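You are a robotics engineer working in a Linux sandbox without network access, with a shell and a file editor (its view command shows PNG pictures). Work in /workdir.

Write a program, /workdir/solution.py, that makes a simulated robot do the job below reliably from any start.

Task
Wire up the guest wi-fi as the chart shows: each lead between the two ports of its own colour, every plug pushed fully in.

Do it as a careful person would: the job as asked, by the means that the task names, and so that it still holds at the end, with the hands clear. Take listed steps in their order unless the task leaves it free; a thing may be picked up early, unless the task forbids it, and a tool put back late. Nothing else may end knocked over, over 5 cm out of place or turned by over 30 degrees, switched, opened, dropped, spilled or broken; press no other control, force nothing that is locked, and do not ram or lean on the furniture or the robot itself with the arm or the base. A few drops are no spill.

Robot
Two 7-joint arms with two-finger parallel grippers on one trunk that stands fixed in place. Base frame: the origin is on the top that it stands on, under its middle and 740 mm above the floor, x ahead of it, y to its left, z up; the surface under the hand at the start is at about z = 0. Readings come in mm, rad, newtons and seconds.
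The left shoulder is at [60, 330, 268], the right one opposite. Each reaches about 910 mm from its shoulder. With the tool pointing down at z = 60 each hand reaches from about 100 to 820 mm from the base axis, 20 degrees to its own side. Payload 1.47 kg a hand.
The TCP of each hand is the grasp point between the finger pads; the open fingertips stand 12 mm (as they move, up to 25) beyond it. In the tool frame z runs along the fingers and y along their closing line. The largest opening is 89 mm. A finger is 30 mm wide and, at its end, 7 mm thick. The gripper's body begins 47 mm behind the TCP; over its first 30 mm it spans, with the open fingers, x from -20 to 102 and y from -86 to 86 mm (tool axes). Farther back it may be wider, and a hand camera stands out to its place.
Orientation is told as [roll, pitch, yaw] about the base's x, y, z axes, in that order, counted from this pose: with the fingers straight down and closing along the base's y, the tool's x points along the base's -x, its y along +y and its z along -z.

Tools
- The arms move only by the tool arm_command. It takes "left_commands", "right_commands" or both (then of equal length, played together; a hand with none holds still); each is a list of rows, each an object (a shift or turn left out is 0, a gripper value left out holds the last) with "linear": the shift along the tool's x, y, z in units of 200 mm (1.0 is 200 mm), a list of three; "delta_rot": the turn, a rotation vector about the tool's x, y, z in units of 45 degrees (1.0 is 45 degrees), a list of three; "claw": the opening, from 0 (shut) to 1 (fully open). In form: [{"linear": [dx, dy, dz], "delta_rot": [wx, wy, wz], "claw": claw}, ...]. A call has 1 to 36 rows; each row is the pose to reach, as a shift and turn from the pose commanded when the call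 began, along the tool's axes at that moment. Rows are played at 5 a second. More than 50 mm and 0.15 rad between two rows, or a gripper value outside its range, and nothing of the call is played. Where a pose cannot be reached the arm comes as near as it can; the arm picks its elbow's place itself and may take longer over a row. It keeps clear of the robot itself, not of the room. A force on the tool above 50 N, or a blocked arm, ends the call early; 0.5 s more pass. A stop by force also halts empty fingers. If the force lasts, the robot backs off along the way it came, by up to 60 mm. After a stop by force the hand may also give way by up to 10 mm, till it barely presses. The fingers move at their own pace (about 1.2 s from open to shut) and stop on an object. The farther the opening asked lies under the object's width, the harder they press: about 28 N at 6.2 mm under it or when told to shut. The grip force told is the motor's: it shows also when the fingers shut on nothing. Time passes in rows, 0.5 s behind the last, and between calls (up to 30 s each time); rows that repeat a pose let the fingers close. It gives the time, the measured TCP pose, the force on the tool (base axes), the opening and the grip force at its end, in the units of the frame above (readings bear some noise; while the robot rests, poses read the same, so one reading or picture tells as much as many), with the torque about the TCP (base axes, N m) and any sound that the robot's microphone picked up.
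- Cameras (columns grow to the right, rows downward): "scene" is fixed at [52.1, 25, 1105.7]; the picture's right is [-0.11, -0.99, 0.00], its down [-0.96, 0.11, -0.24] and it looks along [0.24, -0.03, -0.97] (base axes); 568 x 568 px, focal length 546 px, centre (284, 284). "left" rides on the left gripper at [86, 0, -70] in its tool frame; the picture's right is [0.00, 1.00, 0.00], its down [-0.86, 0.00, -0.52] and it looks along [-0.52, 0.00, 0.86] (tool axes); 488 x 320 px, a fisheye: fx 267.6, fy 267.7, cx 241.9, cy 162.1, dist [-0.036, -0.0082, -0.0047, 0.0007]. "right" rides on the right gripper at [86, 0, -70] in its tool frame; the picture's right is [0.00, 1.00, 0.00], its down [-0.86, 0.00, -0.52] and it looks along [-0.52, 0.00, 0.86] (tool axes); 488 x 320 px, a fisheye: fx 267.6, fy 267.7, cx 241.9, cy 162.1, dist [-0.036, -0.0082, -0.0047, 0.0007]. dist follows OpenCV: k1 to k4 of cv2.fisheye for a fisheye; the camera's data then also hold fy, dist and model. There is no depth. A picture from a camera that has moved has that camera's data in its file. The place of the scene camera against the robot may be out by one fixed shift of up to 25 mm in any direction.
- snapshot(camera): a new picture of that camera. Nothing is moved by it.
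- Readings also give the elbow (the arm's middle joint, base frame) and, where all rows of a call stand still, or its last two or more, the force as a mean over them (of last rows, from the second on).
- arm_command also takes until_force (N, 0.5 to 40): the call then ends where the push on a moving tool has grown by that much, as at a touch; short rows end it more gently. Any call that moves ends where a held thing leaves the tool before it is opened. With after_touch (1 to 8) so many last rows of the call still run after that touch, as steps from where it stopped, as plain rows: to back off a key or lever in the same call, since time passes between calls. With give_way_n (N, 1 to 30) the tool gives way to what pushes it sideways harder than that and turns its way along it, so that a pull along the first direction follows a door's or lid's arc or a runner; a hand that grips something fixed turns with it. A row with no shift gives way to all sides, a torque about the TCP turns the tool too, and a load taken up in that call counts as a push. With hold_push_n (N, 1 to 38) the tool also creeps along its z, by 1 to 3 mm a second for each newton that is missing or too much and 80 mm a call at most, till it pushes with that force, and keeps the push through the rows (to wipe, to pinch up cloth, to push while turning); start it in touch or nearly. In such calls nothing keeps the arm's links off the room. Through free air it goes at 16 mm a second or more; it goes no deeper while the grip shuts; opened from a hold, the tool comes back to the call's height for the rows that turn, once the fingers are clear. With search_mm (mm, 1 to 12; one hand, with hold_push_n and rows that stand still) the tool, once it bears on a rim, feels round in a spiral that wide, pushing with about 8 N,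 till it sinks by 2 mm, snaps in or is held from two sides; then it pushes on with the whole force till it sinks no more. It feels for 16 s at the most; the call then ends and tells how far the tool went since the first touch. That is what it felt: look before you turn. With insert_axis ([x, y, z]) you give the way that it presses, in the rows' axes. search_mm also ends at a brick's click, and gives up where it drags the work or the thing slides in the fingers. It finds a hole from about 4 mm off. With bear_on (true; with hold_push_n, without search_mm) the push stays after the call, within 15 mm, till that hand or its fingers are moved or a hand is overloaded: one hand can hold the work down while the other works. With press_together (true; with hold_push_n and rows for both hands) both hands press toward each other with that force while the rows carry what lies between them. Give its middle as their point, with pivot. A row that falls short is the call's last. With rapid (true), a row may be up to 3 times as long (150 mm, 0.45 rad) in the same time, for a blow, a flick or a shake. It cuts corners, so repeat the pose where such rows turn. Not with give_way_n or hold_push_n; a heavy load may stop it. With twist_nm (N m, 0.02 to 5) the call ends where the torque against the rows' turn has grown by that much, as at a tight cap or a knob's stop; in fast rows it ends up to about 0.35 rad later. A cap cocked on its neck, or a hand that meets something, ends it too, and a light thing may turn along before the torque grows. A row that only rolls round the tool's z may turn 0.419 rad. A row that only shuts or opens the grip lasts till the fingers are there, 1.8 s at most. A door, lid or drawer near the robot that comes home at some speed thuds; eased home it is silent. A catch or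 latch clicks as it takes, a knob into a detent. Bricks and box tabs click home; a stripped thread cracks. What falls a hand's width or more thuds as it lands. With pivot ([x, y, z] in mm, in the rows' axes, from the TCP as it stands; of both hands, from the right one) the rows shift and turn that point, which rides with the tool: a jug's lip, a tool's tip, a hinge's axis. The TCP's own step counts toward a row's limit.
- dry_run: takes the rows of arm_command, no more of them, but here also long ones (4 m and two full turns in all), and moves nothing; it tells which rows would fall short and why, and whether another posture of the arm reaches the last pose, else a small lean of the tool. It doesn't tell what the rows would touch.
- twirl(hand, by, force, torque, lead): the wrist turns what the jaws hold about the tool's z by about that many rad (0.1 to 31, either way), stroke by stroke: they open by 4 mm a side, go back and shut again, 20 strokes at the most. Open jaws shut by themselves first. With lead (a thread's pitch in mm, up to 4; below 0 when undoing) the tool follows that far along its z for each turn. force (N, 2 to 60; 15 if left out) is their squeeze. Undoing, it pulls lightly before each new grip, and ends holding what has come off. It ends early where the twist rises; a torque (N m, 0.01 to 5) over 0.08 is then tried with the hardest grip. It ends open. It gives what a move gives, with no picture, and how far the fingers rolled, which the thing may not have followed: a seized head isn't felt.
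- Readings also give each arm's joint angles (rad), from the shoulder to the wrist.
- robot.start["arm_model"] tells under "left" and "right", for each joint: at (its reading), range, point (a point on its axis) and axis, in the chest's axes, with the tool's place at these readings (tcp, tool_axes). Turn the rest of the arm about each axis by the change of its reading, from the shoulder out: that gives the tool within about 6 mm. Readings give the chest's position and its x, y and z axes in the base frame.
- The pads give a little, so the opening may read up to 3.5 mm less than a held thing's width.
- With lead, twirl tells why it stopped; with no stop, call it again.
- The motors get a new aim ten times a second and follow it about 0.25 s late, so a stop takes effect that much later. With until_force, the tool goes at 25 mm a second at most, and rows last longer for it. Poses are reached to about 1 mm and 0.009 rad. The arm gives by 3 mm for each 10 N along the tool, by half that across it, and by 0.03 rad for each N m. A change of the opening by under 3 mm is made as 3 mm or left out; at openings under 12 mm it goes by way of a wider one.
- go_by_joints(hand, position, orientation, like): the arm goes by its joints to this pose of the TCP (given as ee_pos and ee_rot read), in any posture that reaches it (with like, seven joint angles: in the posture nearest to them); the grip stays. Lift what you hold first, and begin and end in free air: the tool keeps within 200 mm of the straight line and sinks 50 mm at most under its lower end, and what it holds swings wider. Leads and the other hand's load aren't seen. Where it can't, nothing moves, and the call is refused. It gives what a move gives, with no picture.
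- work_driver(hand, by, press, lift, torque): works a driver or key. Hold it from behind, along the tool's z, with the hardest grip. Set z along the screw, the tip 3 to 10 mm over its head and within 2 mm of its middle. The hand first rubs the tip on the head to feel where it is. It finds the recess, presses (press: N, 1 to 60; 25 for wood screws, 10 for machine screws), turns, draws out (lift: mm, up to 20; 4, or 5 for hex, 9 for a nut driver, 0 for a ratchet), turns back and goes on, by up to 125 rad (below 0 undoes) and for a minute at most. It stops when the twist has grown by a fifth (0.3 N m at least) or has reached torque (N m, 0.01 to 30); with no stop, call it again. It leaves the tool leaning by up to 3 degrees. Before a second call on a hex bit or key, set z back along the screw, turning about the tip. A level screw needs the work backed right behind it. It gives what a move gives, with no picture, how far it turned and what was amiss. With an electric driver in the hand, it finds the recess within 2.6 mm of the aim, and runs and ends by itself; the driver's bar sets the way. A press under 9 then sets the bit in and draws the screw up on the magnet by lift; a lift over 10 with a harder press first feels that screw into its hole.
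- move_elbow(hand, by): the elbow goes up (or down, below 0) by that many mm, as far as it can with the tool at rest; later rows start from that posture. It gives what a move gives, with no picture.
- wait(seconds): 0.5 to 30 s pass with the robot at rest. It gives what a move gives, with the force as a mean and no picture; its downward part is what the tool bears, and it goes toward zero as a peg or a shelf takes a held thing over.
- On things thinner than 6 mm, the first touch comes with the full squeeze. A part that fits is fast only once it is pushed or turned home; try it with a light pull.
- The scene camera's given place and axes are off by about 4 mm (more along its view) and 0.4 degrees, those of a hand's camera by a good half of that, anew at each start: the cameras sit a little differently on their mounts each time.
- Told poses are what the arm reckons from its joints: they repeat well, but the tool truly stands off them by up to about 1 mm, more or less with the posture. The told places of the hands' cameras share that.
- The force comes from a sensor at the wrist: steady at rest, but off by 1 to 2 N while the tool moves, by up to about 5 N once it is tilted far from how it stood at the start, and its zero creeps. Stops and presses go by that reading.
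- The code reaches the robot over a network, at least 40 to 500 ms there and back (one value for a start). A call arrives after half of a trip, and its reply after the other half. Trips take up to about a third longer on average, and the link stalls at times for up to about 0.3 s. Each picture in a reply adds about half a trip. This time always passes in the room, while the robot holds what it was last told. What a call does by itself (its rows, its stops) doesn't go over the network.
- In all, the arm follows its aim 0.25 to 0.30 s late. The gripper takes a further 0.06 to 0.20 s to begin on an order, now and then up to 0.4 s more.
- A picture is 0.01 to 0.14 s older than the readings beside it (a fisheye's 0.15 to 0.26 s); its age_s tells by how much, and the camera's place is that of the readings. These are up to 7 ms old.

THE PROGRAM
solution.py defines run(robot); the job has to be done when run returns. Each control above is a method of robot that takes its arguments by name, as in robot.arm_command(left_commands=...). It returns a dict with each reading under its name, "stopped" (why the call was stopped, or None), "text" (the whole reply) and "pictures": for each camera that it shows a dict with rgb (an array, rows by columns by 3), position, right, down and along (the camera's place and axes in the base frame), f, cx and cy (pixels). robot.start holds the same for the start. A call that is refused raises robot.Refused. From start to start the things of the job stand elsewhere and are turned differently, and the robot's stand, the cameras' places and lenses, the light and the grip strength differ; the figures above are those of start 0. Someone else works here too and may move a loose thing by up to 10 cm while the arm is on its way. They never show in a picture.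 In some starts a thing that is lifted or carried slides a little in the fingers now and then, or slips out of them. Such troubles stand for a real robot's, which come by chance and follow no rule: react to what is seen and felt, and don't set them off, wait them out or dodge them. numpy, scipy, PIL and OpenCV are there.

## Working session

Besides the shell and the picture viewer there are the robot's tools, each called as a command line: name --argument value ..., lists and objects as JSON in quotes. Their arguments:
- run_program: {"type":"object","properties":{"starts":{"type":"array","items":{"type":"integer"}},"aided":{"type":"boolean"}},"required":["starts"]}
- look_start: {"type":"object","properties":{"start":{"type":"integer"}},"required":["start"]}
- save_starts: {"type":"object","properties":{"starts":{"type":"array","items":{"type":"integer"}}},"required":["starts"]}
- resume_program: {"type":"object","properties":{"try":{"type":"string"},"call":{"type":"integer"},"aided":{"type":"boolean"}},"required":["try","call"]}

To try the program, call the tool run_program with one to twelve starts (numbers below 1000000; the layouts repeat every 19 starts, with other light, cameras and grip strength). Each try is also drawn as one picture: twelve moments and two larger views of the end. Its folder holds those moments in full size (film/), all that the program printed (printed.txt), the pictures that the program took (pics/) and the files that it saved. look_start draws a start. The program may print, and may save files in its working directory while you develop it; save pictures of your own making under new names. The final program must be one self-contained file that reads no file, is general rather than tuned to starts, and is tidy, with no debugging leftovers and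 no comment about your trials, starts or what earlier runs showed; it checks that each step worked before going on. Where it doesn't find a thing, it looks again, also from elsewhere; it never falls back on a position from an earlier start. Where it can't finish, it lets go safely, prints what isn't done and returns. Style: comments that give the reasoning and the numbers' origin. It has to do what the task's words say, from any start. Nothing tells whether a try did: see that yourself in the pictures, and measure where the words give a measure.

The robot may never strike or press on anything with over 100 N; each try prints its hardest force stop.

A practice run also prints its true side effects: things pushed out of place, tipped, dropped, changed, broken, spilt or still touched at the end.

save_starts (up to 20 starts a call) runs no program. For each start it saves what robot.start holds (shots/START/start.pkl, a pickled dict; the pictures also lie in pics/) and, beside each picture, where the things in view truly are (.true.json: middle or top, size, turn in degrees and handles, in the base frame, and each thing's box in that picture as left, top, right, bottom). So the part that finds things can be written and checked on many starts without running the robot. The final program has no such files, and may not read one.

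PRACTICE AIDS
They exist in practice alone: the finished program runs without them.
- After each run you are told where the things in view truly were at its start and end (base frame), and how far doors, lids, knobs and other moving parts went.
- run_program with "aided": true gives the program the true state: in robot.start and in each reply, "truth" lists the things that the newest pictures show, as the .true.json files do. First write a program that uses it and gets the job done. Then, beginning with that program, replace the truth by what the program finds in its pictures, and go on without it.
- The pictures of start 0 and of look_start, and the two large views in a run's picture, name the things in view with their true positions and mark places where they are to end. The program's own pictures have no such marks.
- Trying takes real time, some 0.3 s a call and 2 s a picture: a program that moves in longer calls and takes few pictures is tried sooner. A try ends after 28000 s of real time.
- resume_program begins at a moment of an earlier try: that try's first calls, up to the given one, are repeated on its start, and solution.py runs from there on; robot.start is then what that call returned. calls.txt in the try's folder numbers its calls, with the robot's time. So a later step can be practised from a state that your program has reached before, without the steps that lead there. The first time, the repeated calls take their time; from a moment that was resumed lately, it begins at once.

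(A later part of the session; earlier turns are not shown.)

View /workdir/runs/018_start57001/film.png

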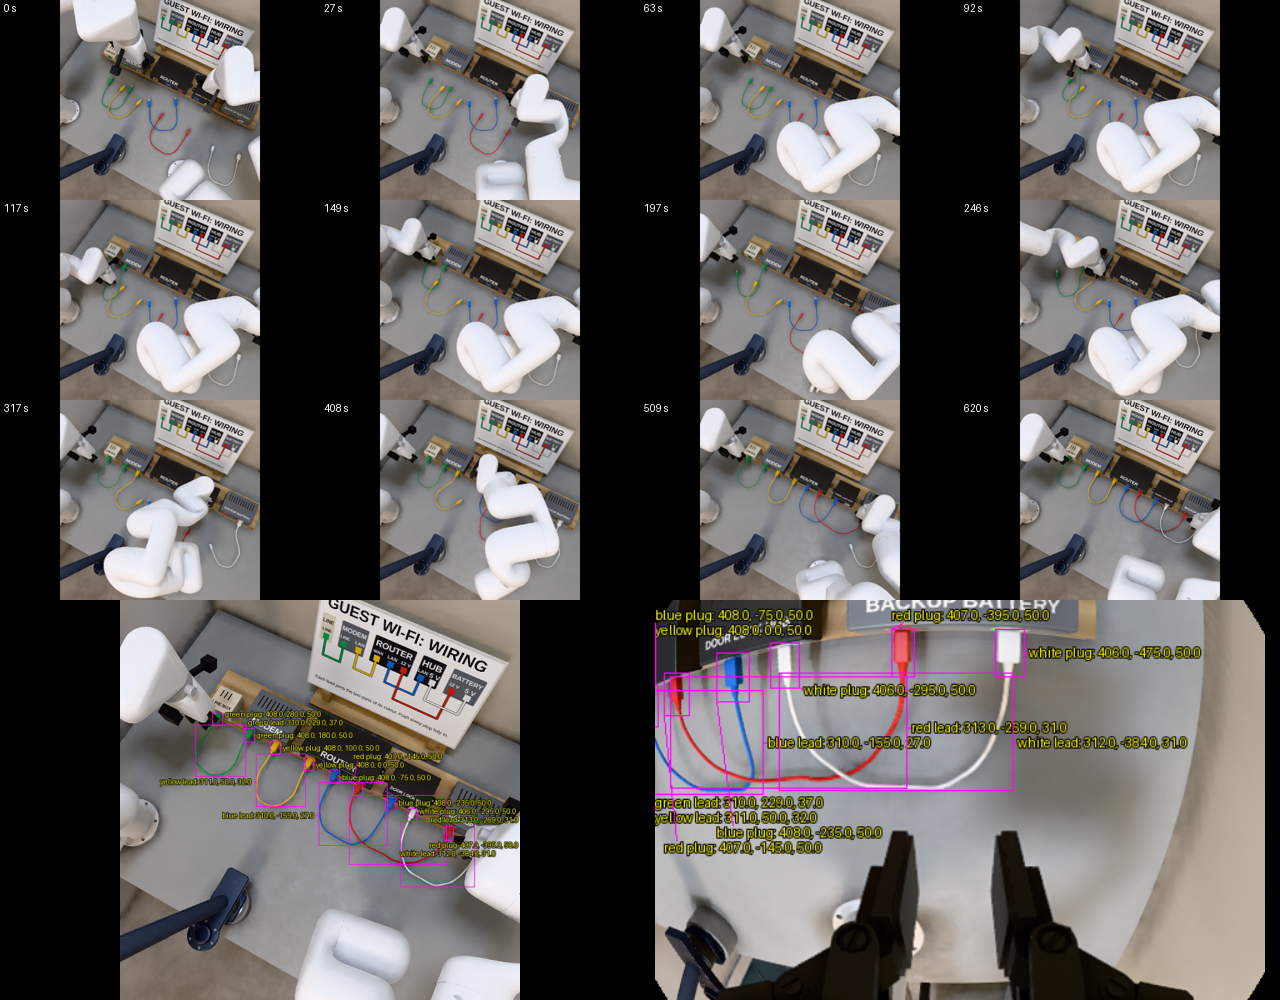

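```bash
cd /workdir; sed -n 980,1260p solution.py
```

```text
            self.set_row(*face_line([port.point for port in self.ports]))
            places = [port.point @ self.across for port in self.ports if len(port.sightings) < 2]
            if len(self.ports) < 2 * len(COLOURS):
                places += list(np.linspace(130.0 - self.arms[1].wall, self.arms[0].wall - 130.0, 6))
            if not places or pitch is None:
                break
            for sideways in sorted(places):
                self.look_at_row(self.nearer_arm(sideways), sideways, pitch, 0.0)
        self.ports = [port for port in self.ports if port.sightings]
        for port in self.ports:
            port.sightings = []
        self.views = []

    def list_ports(self):
        self.ports = find_ports(self.views, self.face, self.yaw)
        if len(self.ports) < 3:
            raise Trouble("too few ports were found")
        for arm in self.arms:
            arm.wall = max([490.0] + [arm.side * port.point[1] + WALL_GAP for port in self.ports])

    # ---- finding the plugs

    def note(self, view):
        """Bring the list of loose plugs up to date with a picture."""
        if view is None:
            return
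        self.views = self.views[-8:]
        kinds = {colour: {port.kind for port in self.empty_ports(colour)} for colour in COLOURS}
        found = [plug for plug in find_plugs(view, self.on_table, {c: k for c, k in kinds.items() if k})
                 if self.on_table(plug.middle) and not self.is_plugged(plug)]
        plugs = list(found)
        for old in self.plugs:
            twins = [new for new in found
                     if new.colour == old.colour and np.linalg.norm(new.middle - old.middle) < 25.0]
            if not twins:
                # It may only be hidden, so its place is still kept clear, but it is in doubt.
                old.score = min(old.score, SURE) - 0.05 if old.shown_in(view) else old.score
                plugs.append(old)
            elif np.linalg.norm(twins[0].point - old.point) < 8.0:
                twins[0].score = max(twins[0].score, old.score - 0.1)
        self.plugs = [plug for colour in COLOURS for plug in sorted(
            (plug for plug in plugs if plug.colour == colour and plug.kind in kinds[colour] and plug.score > 0.4),
            key=lambda plug: -plug.score - 0.1 * (plug in found))[:len(self.empty_ports(colour))]]

    def is_plugged(self, plug):
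        """Whether what seems to lie on the table is in fact a plug up in its port."""
        return any(port.filled and port.colour == plug.colour and np.linalg.norm(
            plug.view.along_sight(plug.middle, port.point[2]) - port.point + 15.0 * self.ahead) < 22.0
            for port in self.ports)

    def unmatched_ports(self):
        """The empty ports of those leads whose loose plugs are not all known for sure."""
        sure = Counter(plug.colour for plug in self.plugs if plug.score > SURE)
        return [port for colour in COLOURS for port in self.empty_ports(colour)
                if sure[colour] < len(self.empty_ports(colour))]

    def overview(self, arm, sideways, distance=70.0, height=225.0, pitch=0.25):
        """Look down on the table, toward the board or from over it, whichever is easier."""
        sideways = arm.side * min(arm.side * sideways, arm.wall - 130.0)
        choices = []
        for inward, lean in ((0.0, pitch), (40.0, pitch), (0.0, pitch / 2), (80.0, pitch / 2)):
            y = sideways - arm.side * inward
            choices += [pose(self.before_row(distance, y, height), 0.0, lean),
                        pose(self.before_row(distance + 35.0, y, height), np.pi, 0.25 - lean / 2)]
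        self.note(self.look_from(arm, choices, 28.0))

    def search_table(self):
        """Look for missing plugs, first near their ports, and each time from other places."""
        distance, height, pitch, count = ((70, 225, 0.25, 2), (90, 190, 0.5, 3), (40, 150, 0.15, 3),
                                          (130, 170, 0.6, 4))[self.searches % 4]
        self.searches += 1
        stations = [arm.side * y for arm in self.arms
                    for y in np.linspace(80.0, arm.wall - 110.0 - 200.0 / count, count)]
        while stations and self.unmatched_ports():
            sideways = min(stations, key=lambda y: min(abs(y - port.point[1]) for port in self.unmatched_ports()))
            stations.remove(sideways)
            self.overview(self.nearer_arm(sideways), sideways, distance, height, pitch)

    def targets(self):
        """The port for each loose plug; so that no cord is twisted, the left plug gets the left one."""
        ports_of = {}
        for colour in COLOURS:
            ports = sorted(self.empty_ports(colour), key=lambda port: port.point[1])
            plugs = sorted((plug for plug in self.plugs if plug.colour == colour), key=lambda plug: plug.middle[1])
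            for rank, plug in enumerate(plugs):
                fitting = [port for port in ports if port.kind == plug.kind]
                if fitting:
                    ports_of[plug] = fitting[rank] if len(fitting) == len(plugs) else \
                        min(fitting, key=lambda port: abs(port.point[1] - plug.middle[1]))
        return ports_of

    # ---- hanging cords

    def drape(self, points):
        """Height of a plugged-in lead's cord over these places: it sags from its stiff neck."""
        return np.interp(self.distance(points), (40.0, 105.0, 150.0), (PORT_HEIGHT, 30.0, 16.0))

    def hang(self, port):
        """Seen from above, where the cord runs from this port to the bottom of its loop."""
        spans = [other.point - port.point for other in self.ports if other.colour == port.colour and other is not port]
        span = spans[0] if spans else np.zeros(3)
        # Finished leads hang as rounded U's: 163 mm deep between ports 100 mm apart, 138 at 250.
        depth, angle = 180.0 - np.linalg.norm(span) / 6, np.linspace(0.0, np.pi / 2, 30)[:, None]
        curve = ((1 - np.abs(np.cos(angle)) ** 0.8) * span / 2
                 - (33.0 + (depth - 33.0) * np.sin(angle) ** 0.8) * self.ahead)
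        return port.point + np.concatenate([[-15.0 * self.ahead], curve])

    def hangs_over(self, port, plug):
        """Whether a cord from this port would be in the way of taking the plug."""
        cord = self.hang(port)
        if port.colour == plug.colour:
            cord = cord[self.distance(cord) < 100.0]    # farther back it bends toward this plug
        ahead, left = plug.places(cord).T
        # The fingers are 21 mm wide to each side; at the height of the plugged-in body
        # it is their knuckles, which are twice as wide.
        body = self.distance(cord) < 45.0
        return ((np.abs(left) < 26.0 + 27.0 * body) & (ahead > -42.0) & (ahead < 22.0 - 12.0 * body)).any()

    def surroundings(self, plug):
        lying = [colour for colour in COLOURS if self.empty_ports(colour)]
        hanging = {port.colour for port in self.ports if port.filled}
        return surroundings(plug, lying, hanging, self.drape)

    # ---- choosing the next move

    def way_to_port(self, grasp, port):
        """Lift, carry, line up, home and up again."""
        home = grasp.pose_for(port.point - grasp.plug.size.height / 2 * UP, self.yaw)
        before = (home[0] - (grasp.plug.size.tip + 15.0) * self.ahead, home[1])
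        return [raised(grasp.pose, TRAVEL), raised(before, TRAVEL), before,
                (home[0] + 15.0 * self.ahead, home[1]), raised(home, 130.0)]

    def spot_cost(self, plug, port, point, yaw):
        """How bad a place this is to leave the plug for a later grasp."""
        there = Plug(plug.colour, plug.kind, point, yaw, plug.score, plug.view)
        patch = grid(there.at(-15.0, 0.0, 3.0), heading(yaw), heading(yaw + np.pi / 2), 30.0, 25.0, 1.0)
        view = next((view for view in self.views[::-1] if view.sees_table(patch[::10, ::10]).all()), None)
        lying = [colour for colour in COLOURS if self.empty_ports(colour) and colour != plug.colour]
        cost = 8.0 * cords(view, patch, lying).mean() if view else 0.3
        cost += sum(6.0 * (np.linalg.norm(other.middle - there.middle) < 48.0)
                    for other in self.plugs if other is not plug)
        cost += sum(4.0 if other.filled else 2.0 for other in self.ports
                    if other is not port and self.hangs_over(other, there))
        # A bent cord may spring the plug 25 mm toward the board, so each new try goes farther back.
        # A place from which a plug had to be moved again is not likely to do better next time.
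        tried = self.laid[plug.colour]
        best = min(92.0 + 20.0 * len(tried), 135.0)
        cost += sum(2.0 * ramp(np.linalg.norm((there.middle - place)[:2]), 70.0, 25.0) for place in tried)
        cost += abs((point - port.point) @ self.across) / 400 + abs(self.distance(point) - best) / 60
        # An upright hand gets no nearer than 235 mm to its shoulder; a cord spans 250 mm.
        cost += sum(2.0 * ramp(np.linalg.norm((there.middle - arm.shoulder)[:2]), 240.0, 205.0) for arm in self.arms)
        mates = [other.point for other in self.ports if other.colour == plug.colour and other.filled]
        mates += [other.point for other in self.plugs if other.colour == plug.colour and other is not plug]
        return cost + sum(max(0.0, np.linalg.norm(point - mate) - 250.0) / 10 for mate in mates)

    def free_spots(self, plug, port, sliding):
        """Places (cost, point) to lay the plug down, or to slide it to."""
        if sliding:
            # The way there must not lead through another plug.
            rows = [[plug.at(*step)] for step in SLIDES if self.distance(plug.at(*step)) > 35.0 and all(
                np.linalg.norm(plug.at(step[0] / 2 - 15.0, step[1] / 2) - other.middle) > 35.0
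                for other in self.plugs if other is not plug)]
        else:
            # From 90 mm on, the camera clears the boxes whichever way round the hand is turned;
            # a hand that leans far over needs twice that.
            ends = sorted([plug.point @ self.across, port.point @ self.across])
            along = np.arange(ends[0] - 100.0, ends[1] + 100.0, 15.0)
            rows = [[self.before_row(distance, sideways, 0.0) for sideways in along]
                    for distance in (72.0, 92.0, 112.0, 135.0, 165.0, 195.0)]
        return [(-merit, point) for row in rows for merit, point in strongest(
            [(-self.spot_cost(plug, port, point, plug.yaw if sliding else self.yaw), point)
             for point in row if np.linalg.norm(point - plug.point) > 25.0], 25.0)[:4]]

    def ways_to_spots(self, grasp, spots):
        """Ways (cost, poses) to carry the plug to a spot, lay it down and go up again."""
        for cost, point in spots:
            # Turned only a little, the hand reaches spots where it could not turn all the way.
            for final in (grasp.yaw,) if grasp.covered else (self.yaw, 0.7 * grasp.yaw):
                down = grasp.pose_for(point, final)
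                # Under another cord the plug stays on the table; the fingers then let that cord go.
                height = grasp.pose[0][2] + 2.0 if grasp.covered else TRAVEL
                if self.clear_of_row(grasp.hull(down)):
                    yield cost, [raised(grasp.pose, height), raised(down, height), down, raised(down, 130.0)]

    def urgency(self, plug):
        """Cost for the order of work: plugs near the board first, and begun leads."""
        distance = self.distance(plug.point)
        # When one end goes in, the stiff cord turns the other, which is bad close to the board.
        mate_first = any(other.colour == plug.colour and self.distance(other.point) < min(distance, 70.0)
                         for other in self.plugs)
        return (distance / 150 + 2.5 * mate_first + len(self.empty_ports(plug.colour))
                + 3.0 * (1 - plug.score) + 5.0 * (plug.score <= SURE))

    def options(self, only, patience):
        """All grasps worth planning: (cost, arm, grasp, port, added cost to plug in, to lay down)."""
        targets = self.targets()
        blockers = {}
        for plug, port in targets.items():
            cords_from = [end for end in self.ports if end is port or end.colour == port.colour and end.filled]
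            blockers[plug] = [other for other in self.plugs if other is not plug
                              and any(self.hangs_over(end, other) for end in cords_from)]
        for plug, port in targets.items():
            if only not in (None, plug):
                continue
            wait = BLOCKED + len(blockers[plug]) if blockers[plug] else 0.0
            # Laying a plug aside pays when it is the last one to hold up another lead's cord.
            aside = min([len(group) - 1.0 for group in blockers.values() if plug in group] + [wait])
            failed = [style for place, style in self.failures if np.linalg.norm(place - plug.middle) < 12.0]
            others = [other for other in self.plugs if other is not plug and other.score > SURE]
            for grasp in possible_grasps(plug, others, self.surroundings(plug)):
                grasp.covered |= not self.clear_of_row(plug.at([0.0, plug.size.tip]))
                if not self.clear_of_row(grasp.hull(grasp.pose)):
                    continue
                for arm in self.arms:
                    inner = min(arm.side * plug.point[1], arm.side * port.point[1] + 60.0 * (not grasp.can_push))
                    if inner > -ACROSS:
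                        cost = (self.urgency(plug) + grasp.cost + 2.0 * grasp.covered + max(0.0, -inner) / 100
                                + len(failed) + 4.0 * failed.count(grasp.style)
                                - patience * self.hovers_over(arm, grasp))
                        yield (cost, arm, grasp, port, wait if grasp.can_push and not grasp.covered else np.inf,
                               aside + 3.5 * grasp.can_push + 1.5 * len(self.laid[plug.colour]))

    def choose(self, only=None, patience=0.0):
        """The easiest move that brings some plug (or `only` this one) nearer its port, or None."""
        best, spots = None, {}
        for cost, arm, grasp, port, to_plug, to_lay in sorted(self.options(only, patience),
                                                              key=lambda option: option[0] + min(option[4:])):
            if best and best.cost <= cost + min(to_plug, to_lay):
                break
            if not arm.plan([grasp.hover, grasp.pose]):
                continue
            key = grasp.plug, grasp.covered
            if key not in spots:
                spots[key] = self.free_spots(grasp.plug, port, grasp.covered)
            ways = [(to_lay + extra, way, False) for extra, way in self.ways_to_spots(grasp, spots[key])]
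            ways.append((to_plug, self.way_to_port(grasp, port), True))
            for extra, way, plugs_in in sorted(ways, key=lambda entry: entry[0]):
                if cost + extra >= (best.cost if best else np.inf):
                    break
                path = [grasp.hover, grasp.pose, *way]
                plan = len(arm.postures(way[-2])) and arm.plan(path)
                if plan:
                    total = cost + extra + plan[0] / 4
                    if not best or total < best.cost:
                        best = Move(total, arm, grasp, port, path, plan, plugs_in)
                    break
        return best

    def hovers_over(self, arm, grasp):
        """Whether the plug was last seen in the very last picture, from right over it."""
        view = grasp.plug.view
        return view is self.views[-1] and view.arm is arm and near(view.tool, arm.pose, 2.0, 0.05) \
            and near(view.tool, grasp.hover, 16.0, 0.3)

    # ---- handling a plug

    def approach(self, move):
        """Bring the hand over the plug and look again, as it may have moved.

        Gives the move that fits what is seen from there, or None if another has become better.
        """
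        first = move
        for looks in range(1, 6):
            arm, grasp = move.arm, move.grasp
            fresh = self.hovers_over(arm, grasp)
            self.make_room(arm, move.path)
            arm.begin(move.path, move.plan, grasp.opening)
            if fresh:
                return move
            self.views.append(arm.look())
            self.note(self.views[-1])
            seen = [plug for plug in self.plugs if plug.view is self.views[-1] and plug.colour == grasp.plug.colour
                    and np.linalg.norm(plug.middle - grasp.plug.middle) < 30.0 and plug.score > SURE - 0.1]
            if not seen:
                self.plugs = [plug for plug in self.plugs if plug is not grasp.plug]
                raise Trouble("it was not to be seen where it had been")
            # With every look there is more reason to take the plug from where the hand is.
            move = self.choose(seen[0], 1.5 * looks ** 2)
            if move is None:
                raise Trouble("there is no way to take it")
            if move.cost > first.cost + 4.0 and self.second_thoughts[grasp.plug.colour] < 3:
```

```bash
cd /workdir; sed -n 1260,1520p solution.py
```

```text
            if move.cost > first.cost + 4.0 and self.second_thoughts[grasp.plug.colour] < 3:
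                self.second_thoughts[grasp.plug.colour] += 1
                return None
        raise Trouble("it looked different each time")

    def carry_out(self, move):
        grasp = None
        try:
            move = self.approach(move)
            if move is None:
                return
            arm, grasp = move.arm, move.grasp
            self.plugs.remove(grasp.plug)
            self.pick(arm, grasp)
            arm.check_way(move.path[2:])
            if move.plugs_in:
                self.plug_in(arm, grasp, move.port, move.path[2:])
            else:
                self.lay_down(arm, grasp, move.path[2:])
        except Trouble as trouble:
            print("%s plug: %s" % (move.grasp.plug.colour, trouble))
            self.failures.append((move.grasp.plug.middle, move.grasp.style))
            if grasp is None:
                return
            self.let_go(arm, grasp)
        mates = [plug.middle for plug in self.plugs if plug.colour == grasp.plug.colour]
        self.overview(arm, arm.side * max(arm.side * np.mean([arm.aim[0], *mates], 0)[1], 0.0))

    def pick(self, arm, grasp):
        """Feel down round the plug, grip it and make sure by its width that it is the plug alone."""
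        if not arm.move(grasp.pose, until_force=7.0):
            if arm.pose[0][2] > grasp.pose[0][2] - grasp.floor + SHALLOW + 1.0:
                raise Trouble("the fingers met something on their way down")
            arm.move((arm.pose[0] + 1.5 * UP, grasp.pose[1]))
        arm.grip(0.0)
        # The neck tapers to a cord of 4 mm, which the soft pads read as about 3.
        if not (2.3 < arm.width < 8.0 if grasp.back == CORD_GRIP else abs(arm.width - grasp.width) < 1.2):
            raise Trouble("the fingers closed to %.1f mm, which is not its width" % arm.width)
        grasp.height, grasp.width = arm.pose[0][2], arm.width

    def check_held(self, arm, grasp):
        if abs(arm.width - grasp.width) > 2.0:
            raise Trouble("it slipped out of the fingers")

    def carry(self, arm, grasp, path):
        """Move with the plug; the call ends early if it drops or a cord is caught."""
        done = arm.move(*path, step=25.0, hold=2, until_force=15.0)
        self.check_held(arm, grasp)
        if not done:
            self.give_way(arm)
            raise Trouble("it was held back on its way")

    def give_way(self, arm):
        """Follow the sideways pull of a caught cord, but not up to the boxes."""
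        pull = arm.force * (1.0, 1.0, 0.0)
        place = arm.pose[0] + 25.0 * pull / max(np.linalg.norm(pull), 4.0)
        goal = place - max(0.0, 60.0 - self.distance(place)) * self.ahead, arm.aim[1]
        if arm.is_safe([goal]):
            arm.move(goal)

    def release(self, arm, opening):
        """Open and rise. A loop of cord that has got round the fingers drops off once it is slack."""
        arm.grip(opening)
        for _ in range(6):
            if arm.move(raised(arm.aim, 130.0), until_force=8.0) and np.linalg.norm(arm.force[:2]) < 7.0:
                return
            self.give_way(arm)

    def lay_down(self, arm, grasp, way):
        # The fingers may have stopped a little above their planned height.
        rise = (grasp.height - grasp.pose[0][2]) * UP
        *carried, down, _ = [(place + rise, tool) for place, tool in way]
        self.laid[grasp.plug.colour].append(down[0])
        self.carry(arm, grasp, carried)
        arm.move(down, until_force=5.0)
        self.release(arm, grasp.opening)

    def let_go(self, arm, grasp):
        """After trouble: put down gently whatever is still held, and get the hand up."""
        floor = grasp.pose[0][2] + 0.5
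        if 2.3 < arm.width < grasp.opening - 3.0 and arm.pose[0][2] > floor + 10.0:
            distance = self.distance(arm.pose[0])
            if distance < 75.0:
                # Close to the boxes the plug would be hard to take again.
                goal = arm.pose[0] - (115.0 - distance) * self.ahead, arm.aim[1]
                if arm.is_safe([goal]):
                    arm.move(goal, until_force=12.0)
            # A cord that brushes the plug may end the first way down.
            for _ in range(2):
                if arm.pose[0][2] > floor + 10.0:
                    arm.move((np.array([*arm.pose[0][:2], floor]), arm.aim[1]), until_force=5.0)
        self.release(arm, grasp.opening)

    def plug_in(self, arm, grasp, port, way):
        size, tool = grasp.plug.size, way[2][1]
        home = port.point - grasp.back * self.ahead + (grasp.height - size.height / 2) * UP
        start = home - (size.tip + 6.0) * self.ahead
        self.carry(arm, grasp, [*way[:2], (way[2][0] + (start[2] - way[2][0][2]) * UP, tool), (start, tool)])
        rest, arm.snapped = arm.force, False
        # The arm stops up to a millimetre off its command; the next one makes up for that.
        arm.move((start + (start - arm.pose[0]) + 11.0 * self.ahead, tool), step=4.0, hold=2)
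        if not self.latch(arm, grasp, rest, (home, tool)):
            arm.move((arm.pose[0] - (size.tip + 12.0) * self.ahead, tool), step=8.0)
            raise Trouble("it would not go into the " + str(port))
        self.seat(arm, rest, tool)
        port.filled = True
        self.release(arm, size.width + 12.0)

    def latch(self, arm, grasp, rest, goal):
        """From the mouth of the port, work the plug in; tells whether it was heard to snap."""
        home, tool = goal

        def to_go():
            return (home - arm.pose[0]) @ self.ahead

        rim = grasp.plug.size.tip - 1.5
        for attempt, limit in enumerate(PUSH_LIMITS):
            # Even a wedged plug gets to the latch, 5 mm from home, once it has been pushed.
            if not arm.snapped and to_go() > (5.5 if attempt else rim):
                self.relax(arm, rest, tool)
                arm.move(arm.aim, hold_push_n=12.0, search_mm=6.0,
                         insert_axis=(arm.aim[1].T @ self.ahead).tolist())
            # Still on the rim, or slid back so far that the fingers are about to bear on the box:
            # the plug sits badly in them, and more force would not help.
            if arm.snapped or not -4.5 < to_go() < rim:
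                break
            for force in [*np.arange(12.0, limit, 6.0), limit, limit]:
                if not arm.snapped:
                    self.press(arm, rest, tool, force)
                    self.check_held(arm, grasp)
            if not arm.snapped:
                # A wedged plug often goes home just as the load comes off.
                self.relax(arm, rest, tool)
        return arm.snapped

    def seat(self, arm, rest, tool):
        """The snap comes some 2 mm before the end; a firm push takes up the rest."""
        for force in (14.0, 22.0, PUSH_LIMITS[0]):
            self.press(arm, rest, tool, force)
        self.relax(arm, rest, tool)

    def press(self, arm, rest, tool, force):
        """One step toward a pure push of `force` along the port, with no load across it."""
        axes = np.stack([self.ahead, self.across, UP], 1)
        step = axes @ GIVE @ (axes.T @ (arm.force - rest) + (force, 0.0, 0.0))
        step *= min(1.0, (6.0 if force > 5.0 else 25.0) / max(np.linalg.norm(step), 1e-6))
        # The push also tips the hand; the command tips back so that the plug stays level.
        level = turn(0.8 * np.clip(turn_between(arm.pose[1], tool), -0.03, 0.03))
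        arm.move((arm.aim[0] + step, level @ arm.aim[1]), hold=2)

    def relax(self, arm, rest, tool):
        """Take the load off the arm, or it would spring forward as the fingers open."""
        for _ in range(4):
            if np.linalg.norm(arm.force - rest) < 3.5:
                break
            self.press(arm, rest, tool, 1.0)

    # ---- the whole

    def inspect(self):
        """Look at every plug that should be in, and press on those that do not look it."""
        # A pop does not tell which plug has come loose.
        popped = any(arm.popped for arm in self.arms)
        for arm in self.arms:
            arm.popped = False
            unseen = sorted((port for port in self.ports if port.filled and self.nearer_arm(port.point[1]) is arm),
                            key=lambda port: arm.side * port.point[1])
            while unseen:
                group = [port for port in unseen if np.linalg.norm(port.point - unseen[0].point) < 110.0]
                unseen = unseen[len(group):]
                sideways = np.mean([port.point for port in group], 0) @ self.across
                # Only a camera nearly straight over a plug shows the gap between it and its box.
                view = self.look_from(arm, [pose(self.before_row(distance, sideways, 150.0), self.yaw + yaw, lean)
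                                            for distance, yaw, lean in ((-30.0, 0.0, 0.2), (95.0, np.pi, 0.1),
                                                                        (-10.0, 0.0, 0.1))], 28.0)
                for port in group if view else ():
                    score, gap = seating(view, port, self.yaw)
                    # The gap is read to about 3 mm; an empty port fits the outline far worse than 0.35.
                    if popped or score < 0.35 or gap > 3.5:
                        self.press_again(arm, port, max(gap, 0.0) * (score > 0.35))

    def press_again(self, arm, port, gap):
        """Take hold of a plug in its port and push; where there is none, the port counts as empty."""
        point = port.point - gap * self.ahead - SIZES[port.kind].height / 2 * UP
        plug = Plug(port.colour, port.kind, point, self.yaw, 1.0, None)
        for flip in (False, True):
            grasp = Grasp(plug, PUSH_GRIP, DEEP, 13.0, 0.0, 0.0, flip)
            path = [raised(grasp.pose, 130.0), grasp.pose, (grasp.pose[0] + 20.0 * self.ahead, grasp.pose[1])]
            plan = arm.plan(path)
            if plan:
                self.make_room(arm, path)
                arm.begin(path, plan, grasp.opening)
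                try:
                    self.pick(arm, grasp)
                    rest = arm.force
                    # A loose plug spends the first push on its way to the latch.
                    for _ in range(2):
                        self.seat(arm, rest, grasp.pose[1])
                except Trouble as trouble:
                    print("%s plug: %s" % (port.colour, trouble))
                    port.filled = arm.width > 8.0       # anything thinner is no plug
                return self.release(arm, grasp.opening)

    def work(self):
        self.survey_ports()
        # Ten plugs take 10 to 15 moves; the rest allows for slips and plugs that were moved.
        idle = 0
        for _ in range(60):
            if all(port.filled for port in self.ports):
                self.inspect()
                if all(port.filled for port in self.ports):
                    return
            if self.unmatched_ports():
                self.search_table()
            move = self.choose()
            if move:
                idle = 0
                self.carry_out(move)
            else:
                idle += 1
                if idle > 4:
                    raise Trouble("no loose plug is left within reach")
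                for plug in self.plugs:
                    plug.score = min(plug.score, SURE)
        raise Trouble("too many attempts failed")

    def withdraw(self):
        """Leave both hands empty and well above everything."""
        for arm in self.arms:
            if arm.width < 20.0:
                arm.grip(28.0)
            for height in (230.0, 190.0, 150.0):
                if arm.is_safe([raised(arm.aim, height)]):
                    arm.move(raised(arm.aim, height), until_force=15.0)
                    break

    def report(self):
        for colour in COLOURS:
            if sum(port.colour == colour for port in self.ports) < 2:
                print("Not done: the two %s ports were not both found." % colour)
            for port in self.empty_ports(colour):
                print("Not done: the %s has no plug in it." % port)
        if sum(port.filled for port in self.ports) == 2 * len(COLOURS):
            print("All five leads are plugged in.")


def run(robot):
    job = Job(robot)
    try:
        job.work()
    except (Trouble, robot.Refused) as trouble:
        print("Stopped early: %s." % trouble)
    job.withdraw()
    job.report()
```

run_program --starts '[57006,57007,57008,57009,57010,57011]' --aided false

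```text
start 57006: the program ran to its end; ended at 587 s after 271 calls; force stops 0; side effects: none; picture: runs/019_start57006/film.png
truly, at the start (base frame, mm): green lead middle [201.0, 306.0, 3.0]; green plug middle [315.0, 326.0, 7.0], turned -111.0 degrees; green plug middle [271.0, 214.0, 7.0], turned -111.0 degrees; yellow lead middle [171.0, 102.0, 4.0]; yellow plug middle [270.0, 161.0, 7.0], turned -90.0 degrees; yellow plug middle [270.0, 41.0, 7.0], turned -91.0 degrees; blue lead middle [218.0, 27.0, 4.0]; blue plug middle [330.0, 87.0, 7.0], turned -96.0 degrees; blue plug middle [313.0, -61.0, 7.0], turned -101.0 degrees; red lead middle [262.0, -103.0, 3.0]; red plug middle [378.0, -32.0, 6.0], turned -96.0 degrees; red plug middle [362.0, -191.0, 6.0], turned -95.0 degrees; white lead middle [211.0, -387.0, 3.0]; white plug middle [316.0, -329.0, 5.0], turned -94.0 degrees; white plug middle [308.0, -458.0, 5.0], turned -94.0 degrees
truly, at the end (base frame, mm): green lead middle [311.0, 331.0, 32.0]; green plug middle [408.0, 380.0, 50.0], turned -90.0 degrees; green plug middle [408.0, 280.0, 50.0], turned -90.0 degrees; yellow lead middle [311.0, 149.0, 31.0]; yellow plug middle [408.0, 200.0, 50.0], turned -90.0 degrees; yellow plug middle [408.0, 100.0, 50.0], turned -89.0 degrees; blue lead middle [309.0, -56.0, 27.0]; blue plug middle [408.0, 25.0, 50.0], turned -89.0 degrees; blue plug middle [408.0, -135.0, 50.0], turned -91.0 degrees; red lead middle [314.0, -169.0, 28.0]; red plug middle [407.0, -45.0, 50.0], turned -90.0 degrees; red plug middle [407.0, -295.0, 50.0], turned -90.0 degrees; white lead middle [312.0, -285.0, 31.0]; white plug middle [406.0, -195.0, 50.0], turned -90.0 degrees; white plug middle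 [406.0, -375.0, 50.0], turned -90.0 degrees
All five leads are plugged in.

start 57007: the program ran to its end; ended at 651 s after 328 calls; force stops 0; side effects: none; picture: runs/019_start57007/film.png
truly, at the start (base frame, mm): green lead middle [250.0, 176.0, 3.0]; green plug middle [333.0, 255.0, 7.0], turned -77.0 degrees; green plug middle [359.0, 138.0, 7.0], turned -77.0 degrees; yellow lead middle [160.0, -16.0, 4.0]; yellow plug middle [234.0, 73.0, 7.0], turned -71.0 degrees; yellow plug middle [274.0, -40.0, 7.0], turned -72.0 degrees; blue lead middle [249.0, -20.0, 3.0]; blue plug middle [352.0, 52.0, 7.0], turned -89.0 degrees; blue plug middle [354.0, -88.0, 7.0], turned -89.0 degrees; red lead middle [196.0, -240.0, 3.0]; red plug middle [289.0, -142.0, 6.0], turned -80.0 degrees; red plug middle [317.0, -300.0, 6.0], turned -80.0 degrees; white lead middle [224.0, -456.0, 3.0]; white plug middle [322.0, -387.0, 5.0], turned -88.0 degrees; white plug middle [328.0, -517.0, 5.0], turned -88.0 degrees
truly, at the end (base frame, mm): green lead middle [311.0, 280.0, 32.0]; green plug middle [408.0, 330.0, 50.0], turned -90.0 degrees; green plug middle [408.0, 230.0, 50.0], turned -89.0 degrees; yellow lead middle [312.0, 97.0, 29.0]; yellow plug middle [408.0, 150.0, 50.0], turned -89.0 degrees; yellow plug middle [408.0, 50.0, 50.0], turned -90.0 degrees; blue lead middle [309.0, -105.0, 30.0]; blue plug middle [408.0, -25.0, 50.0], turned -90.0 degrees; blue plug middle [408.0, -185.0, 50.0], turned -91.0 degrees; red lead middle [315.0, -219.0, 27.0]; red plug middle [407.0, -95.0, 50.0], turned -90.0 degrees; red plug middle [407.0, -345.0, 50.0], turned -90.0 degrees; white lead middle [312.0, -335.0, 33.0]; white plug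 middle [406.0, -245.0, 50.0], turned -90.0 degrees; white plug middle [406.0, -425.0, 50.0], turned -90.0 degrees
All five leads are plugged in.

start 57008: the program ran to its end; ended at 591 s after 307 calls; force stops 0; side effects: none; picture: runs/019_start57008/film.png
truly, at the start (base frame, mm): green lead middle [232.0, 412.0, 3.0]; green plug middle [347.0, 412.0, 7.0], turned -122.0 degrees; green plug middle [282.0, 307.0, 7.0], turned -123.0 degrees; yellow lead middle [233.0, 262.0, 3.0]; yellow plug middle [293.0, 360.0, 7.0], turned -63.0 degrees; yellow plug middle [348.0, 254.0, 7.0], turned -63.0 degrees; blue lead middle [254.0, 59.0, 3.0]; blue plug middle [372.0, 103.0, 7.0], turned -103.0 degrees; blue plug middle [339.0, -33.0, 7.0], turned -103.0 degrees; red lead middle [233.0, -58.0, 4.0]; red plug middle [311.0, 67.0, 6.0], turned -79.0 degrees; red plug middle [342.0, -90.0, 6.0], turned -79.0 degrees; white lead middle [160.0, -194.0, 3.0]; white plug middle [244.0, -108.0, 5.0], turned -77.0 degrees; white plug middle [274.0, -235.0, 5.0], turned -77.0 degrees
truly, at the end (base frame, mm): green lead middle [311.0, 431.0, 31.0]; green plug middle [408.0, 480.0, 50.0], turned -91.0 degrees; green plug middle [408.0, 380.0, 50.0], turned -90.0 degrees; yellow lead middle [311.0, 250.0, 31.0]; yellow plug middle [408.0, 300.0, 50.0], turned -90.0 degrees; yellow plug middle [408.0, 200.0, 50.0], turned -89.0 degrees; blue lead middle [309.0, 45.0, 27.0]; blue plug middle [408.0, 125.0, 50.0], turned -90.0 degrees; blue plug middle [408.0, -35.0, 50.0], turned -90.0 degrees; red lead middle [318.0, -84.0, 31.0]; red plug middle [407.0, 55.0, 50.0], turned -90.0 degrees; red plug middle [406.0, -195.0, 49.0], turned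 -91.0 degrees; white lead middle [312.0, -184.0, 29.0]; white plug middle [406.0, -95.0, 49.0], turned -90.0 degrees; white plug middle [406.0, -275.0, 50.0], turned -90.0 degrees
white plug: it was not to be seen where it had been
All five leads are plugged in.

start 57009: the program ran to its end; ended at 554 s after 288 calls; force stops 0; side effects: none; picture: runs/019_start57009/film.png
truly, at the start (base frame, mm): green lead middle [221.0, 401.0, 3.0]; green plug middle [325.0, 451.0, 7.0], turned -95.0 degrees; green plug middle [314.0, 332.0, 7.0], turned -95.0 degrees; yellow lead middle [147.0, 58.0, 4.0]; yellow plug middle [222.0, 145.0, 7.0], turned -72.0 degrees; yellow plug middle [260.0, 30.0, 7.0], turned -73.0 degrees; blue lead middle [206.0, 58.0, 3.0]; blue plug middle [321.0, 110.0, 7.0], turned -100.0 degrees; blue plug middle [296.0, -28.0, 7.0], turned -99.0 degrees; red lead middle [236.0, -224.0, 4.0]; red plug middle [305.0, -123.0, 6.0], turned -65.0 degrees; red plug middle [373.0, -268.0, 6.0], turned -65.0 degrees; white lead middle [220.0, -202.0, 3.0]; white plug middle [340.0, -194.0, 5.0], turned -119.0 degrees; white plug middle [277.0, -308.0, 5.0], turned -119.0 degrees
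truly, at the end (base frame, mm): green lead middle [311.0, 331.0, 31.0]; green plug middle [408.0, 380.0, 50.0], turned -90.0 degrees; green plug middle [408.0, 280.0, 50.0], turned -90.0 degrees; yellow lead middle [311.0, 149.0, 32.0]; yellow plug middle [408.0, 200.0, 50.0], turned -90.0 degrees; yellow plug middle [408.0, 100.0, 50.0], turned -89.0 degrees; blue lead middle [308.0, -55.0, 31.0]; blue plug middle [408.0, 25.0, 50.0], turned -90.0 degrees; blue plug middle [408.0, -135.0, 50.0], turned -91.0 degrees; red lead middle [315.0, -160.0, 32.0]; red plug middle [407.0, -45.0, 50.0], turned -89.0 degrees; red plug middle [407.0, -295.0, 50.0], turned -91.0 degrees; white lead middle [313.0, -284.0, 28.0]; white plug middle [406.0, -195.0, 50.0], turned -90.0 degrees; white plug middle [406.0, -375.0, 50.0], turned -90.0 degrees
All five leads are plugged in.

start 57010: the program ran to its end; ended at 554 s after 302 calls; force stops 0; side effects: none; picture: runs/019_start57010/film.png
truly, at the start (base frame, mm): green lead middle [212.0, 261.0, 4.0]; green plug middle [304.0, 330.0, 7.0], turned -85.0 degrees; green plug middle [315.0, 210.0, 7.0], turned -84.0 degrees; yellow lead middle [160.0, 54.0, 3.0]; yellow plug middle [235.0, 142.0, 7.0], turned -72.0 degrees; yellow plug middle [272.0, 28.0, 7.0], turned -72.0 degrees; blue lead middle [257.0, 167.0, 3.0]; blue plug middle [374.0, 214.0, 7.0], turned -102.0 degrees; blue plug middle [344.0, 77.0, 7.0], turned -102.0 degrees; red lead middle [228.0, -193.0, 3.0]; red plug middle [321.0, -95.0, 6.0], turned -80.0 degrees; red plug middle [350.0, -252.0, 6.0], turned -80.0 degrees; white lead middle [263.0, -384.0, 3.0]; white plug middle [380.0, -355.0, 5.0], turned -109.0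 degrees; white plug middle [338.0, -478.0, 5.0], turned -109.0 degrees
truly, at the end (base frame, mm): green lead middle [311.0, 331.0, 32.0]; green plug middle [408.0, 380.0, 50.0], turned -91.0 degrees; green plug middle [408.0, 280.0, 50.0], turned -90.0 degrees; yellow lead middle [311.0, 153.0, 30.0]; yellow plug middle [408.0, 200.0, 50.0], turned -90.0 degrees; yellow plug middle [408.0, 100.0, 50.0], turned -90.0 degrees; blue lead middle [309.0, -55.0, 28.0]; blue plug middle [408.0, 25.0, 50.0], turned -90.0 degrees; blue plug middle [408.0, -135.0, 50.0], turned -91.0 degrees; red lead middle [315.0, -169.0, 27.0]; red plug middle [407.0, -45.0, 50.0], turned -90.0 degrees; red plug middle [407.0, -295.0, 50.0], turned -90.0 degrees; white lead middle [312.0, -285.0, 30.0]; white plug middle [406.0, -195.0, 50.0], turned -89.0 degrees; white plug middle [406.0, -375.0, 50.0], turned -90.0 degrees
All five leads are plugged in.

start 57011: the program ran to its end; ended at 539 s after 267 calls; force stops 0; side effects: none; picture: runs/019_start57011/film.png
truly, at the start (base frame, mm): green lead middle [188.0, 465.0, 3.0]; green plug middle [282.0, 531.0, 7.0], turned -86.0 degrees; green plug middle [290.0, 411.0, 7.0], turned -86.0 degrees; yellow lead middle [278.0, 207.0, 3.0]; yellow plug middle [373.0, 272.0, 7.0], turned -87.0 degrees; yellow plug middle [379.0, 152.0, 7.0], turned -87.0 degrees; blue lead middle [255.0, 48.0, 3.0]; blue plug middle [315.0, 92.0, 7.0], turned -71.0 degrees; blue plug middle [361.0, -40.0, 7.0], turned -71.0 degrees; red lead middle [117.0, 37.0, 3.0]; red plug middle [235.0, 102.0, 6.0], turned -98.0 degrees; red plug middle [214.0, -57.0, 6.0], turned -98.0 degrees; white lead middle [135.0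, -154.0, 3.0]; white plug middle [238.0, -93.0, 5.0], turned -92.0 degrees; white plug middle [234.0, -222.0, 5.0], turned -92.0 degrees
truly, at the end (base frame, mm): green lead middle [311.0, 431.0, 32.0]; green plug middle [408.0, 480.0, 50.0], turned -91.0 degrees; green plug middle [408.0, 380.0, 50.0], turned -90.0 degrees; yellow lead middle [311.0, 249.0, 30.0]; yellow plug middle [408.0, 300.0, 50.0], turned -90.0 degrees; yellow plug middle [408.0, 200.0, 50.0], turned -89.0 degrees; blue lead middle [335.0, 88.0, 34.0]; blue plug middle [408.0, 125.0, 50.0], turned -89.0 degrees; blue plug middle [408.0, -35.0, 50.0], turned -90.0 degrees; red lead middle [314.0, -69.0, 28.0]; red plug middle [407.0, 55.0, 50.0], turned -89.0 degrees; red plug middle [407.0, -195.0, 50.0], turned -91.0 degrees; white lead middle [312.0, -185.0, 30.0]; white plug middle [406.0, -95.0, 50.0], turned -90.0 degrees; white plug middle [406.0, -275.0, 50.0], turned -90.0 degrees
All five leads are plugged in.
```

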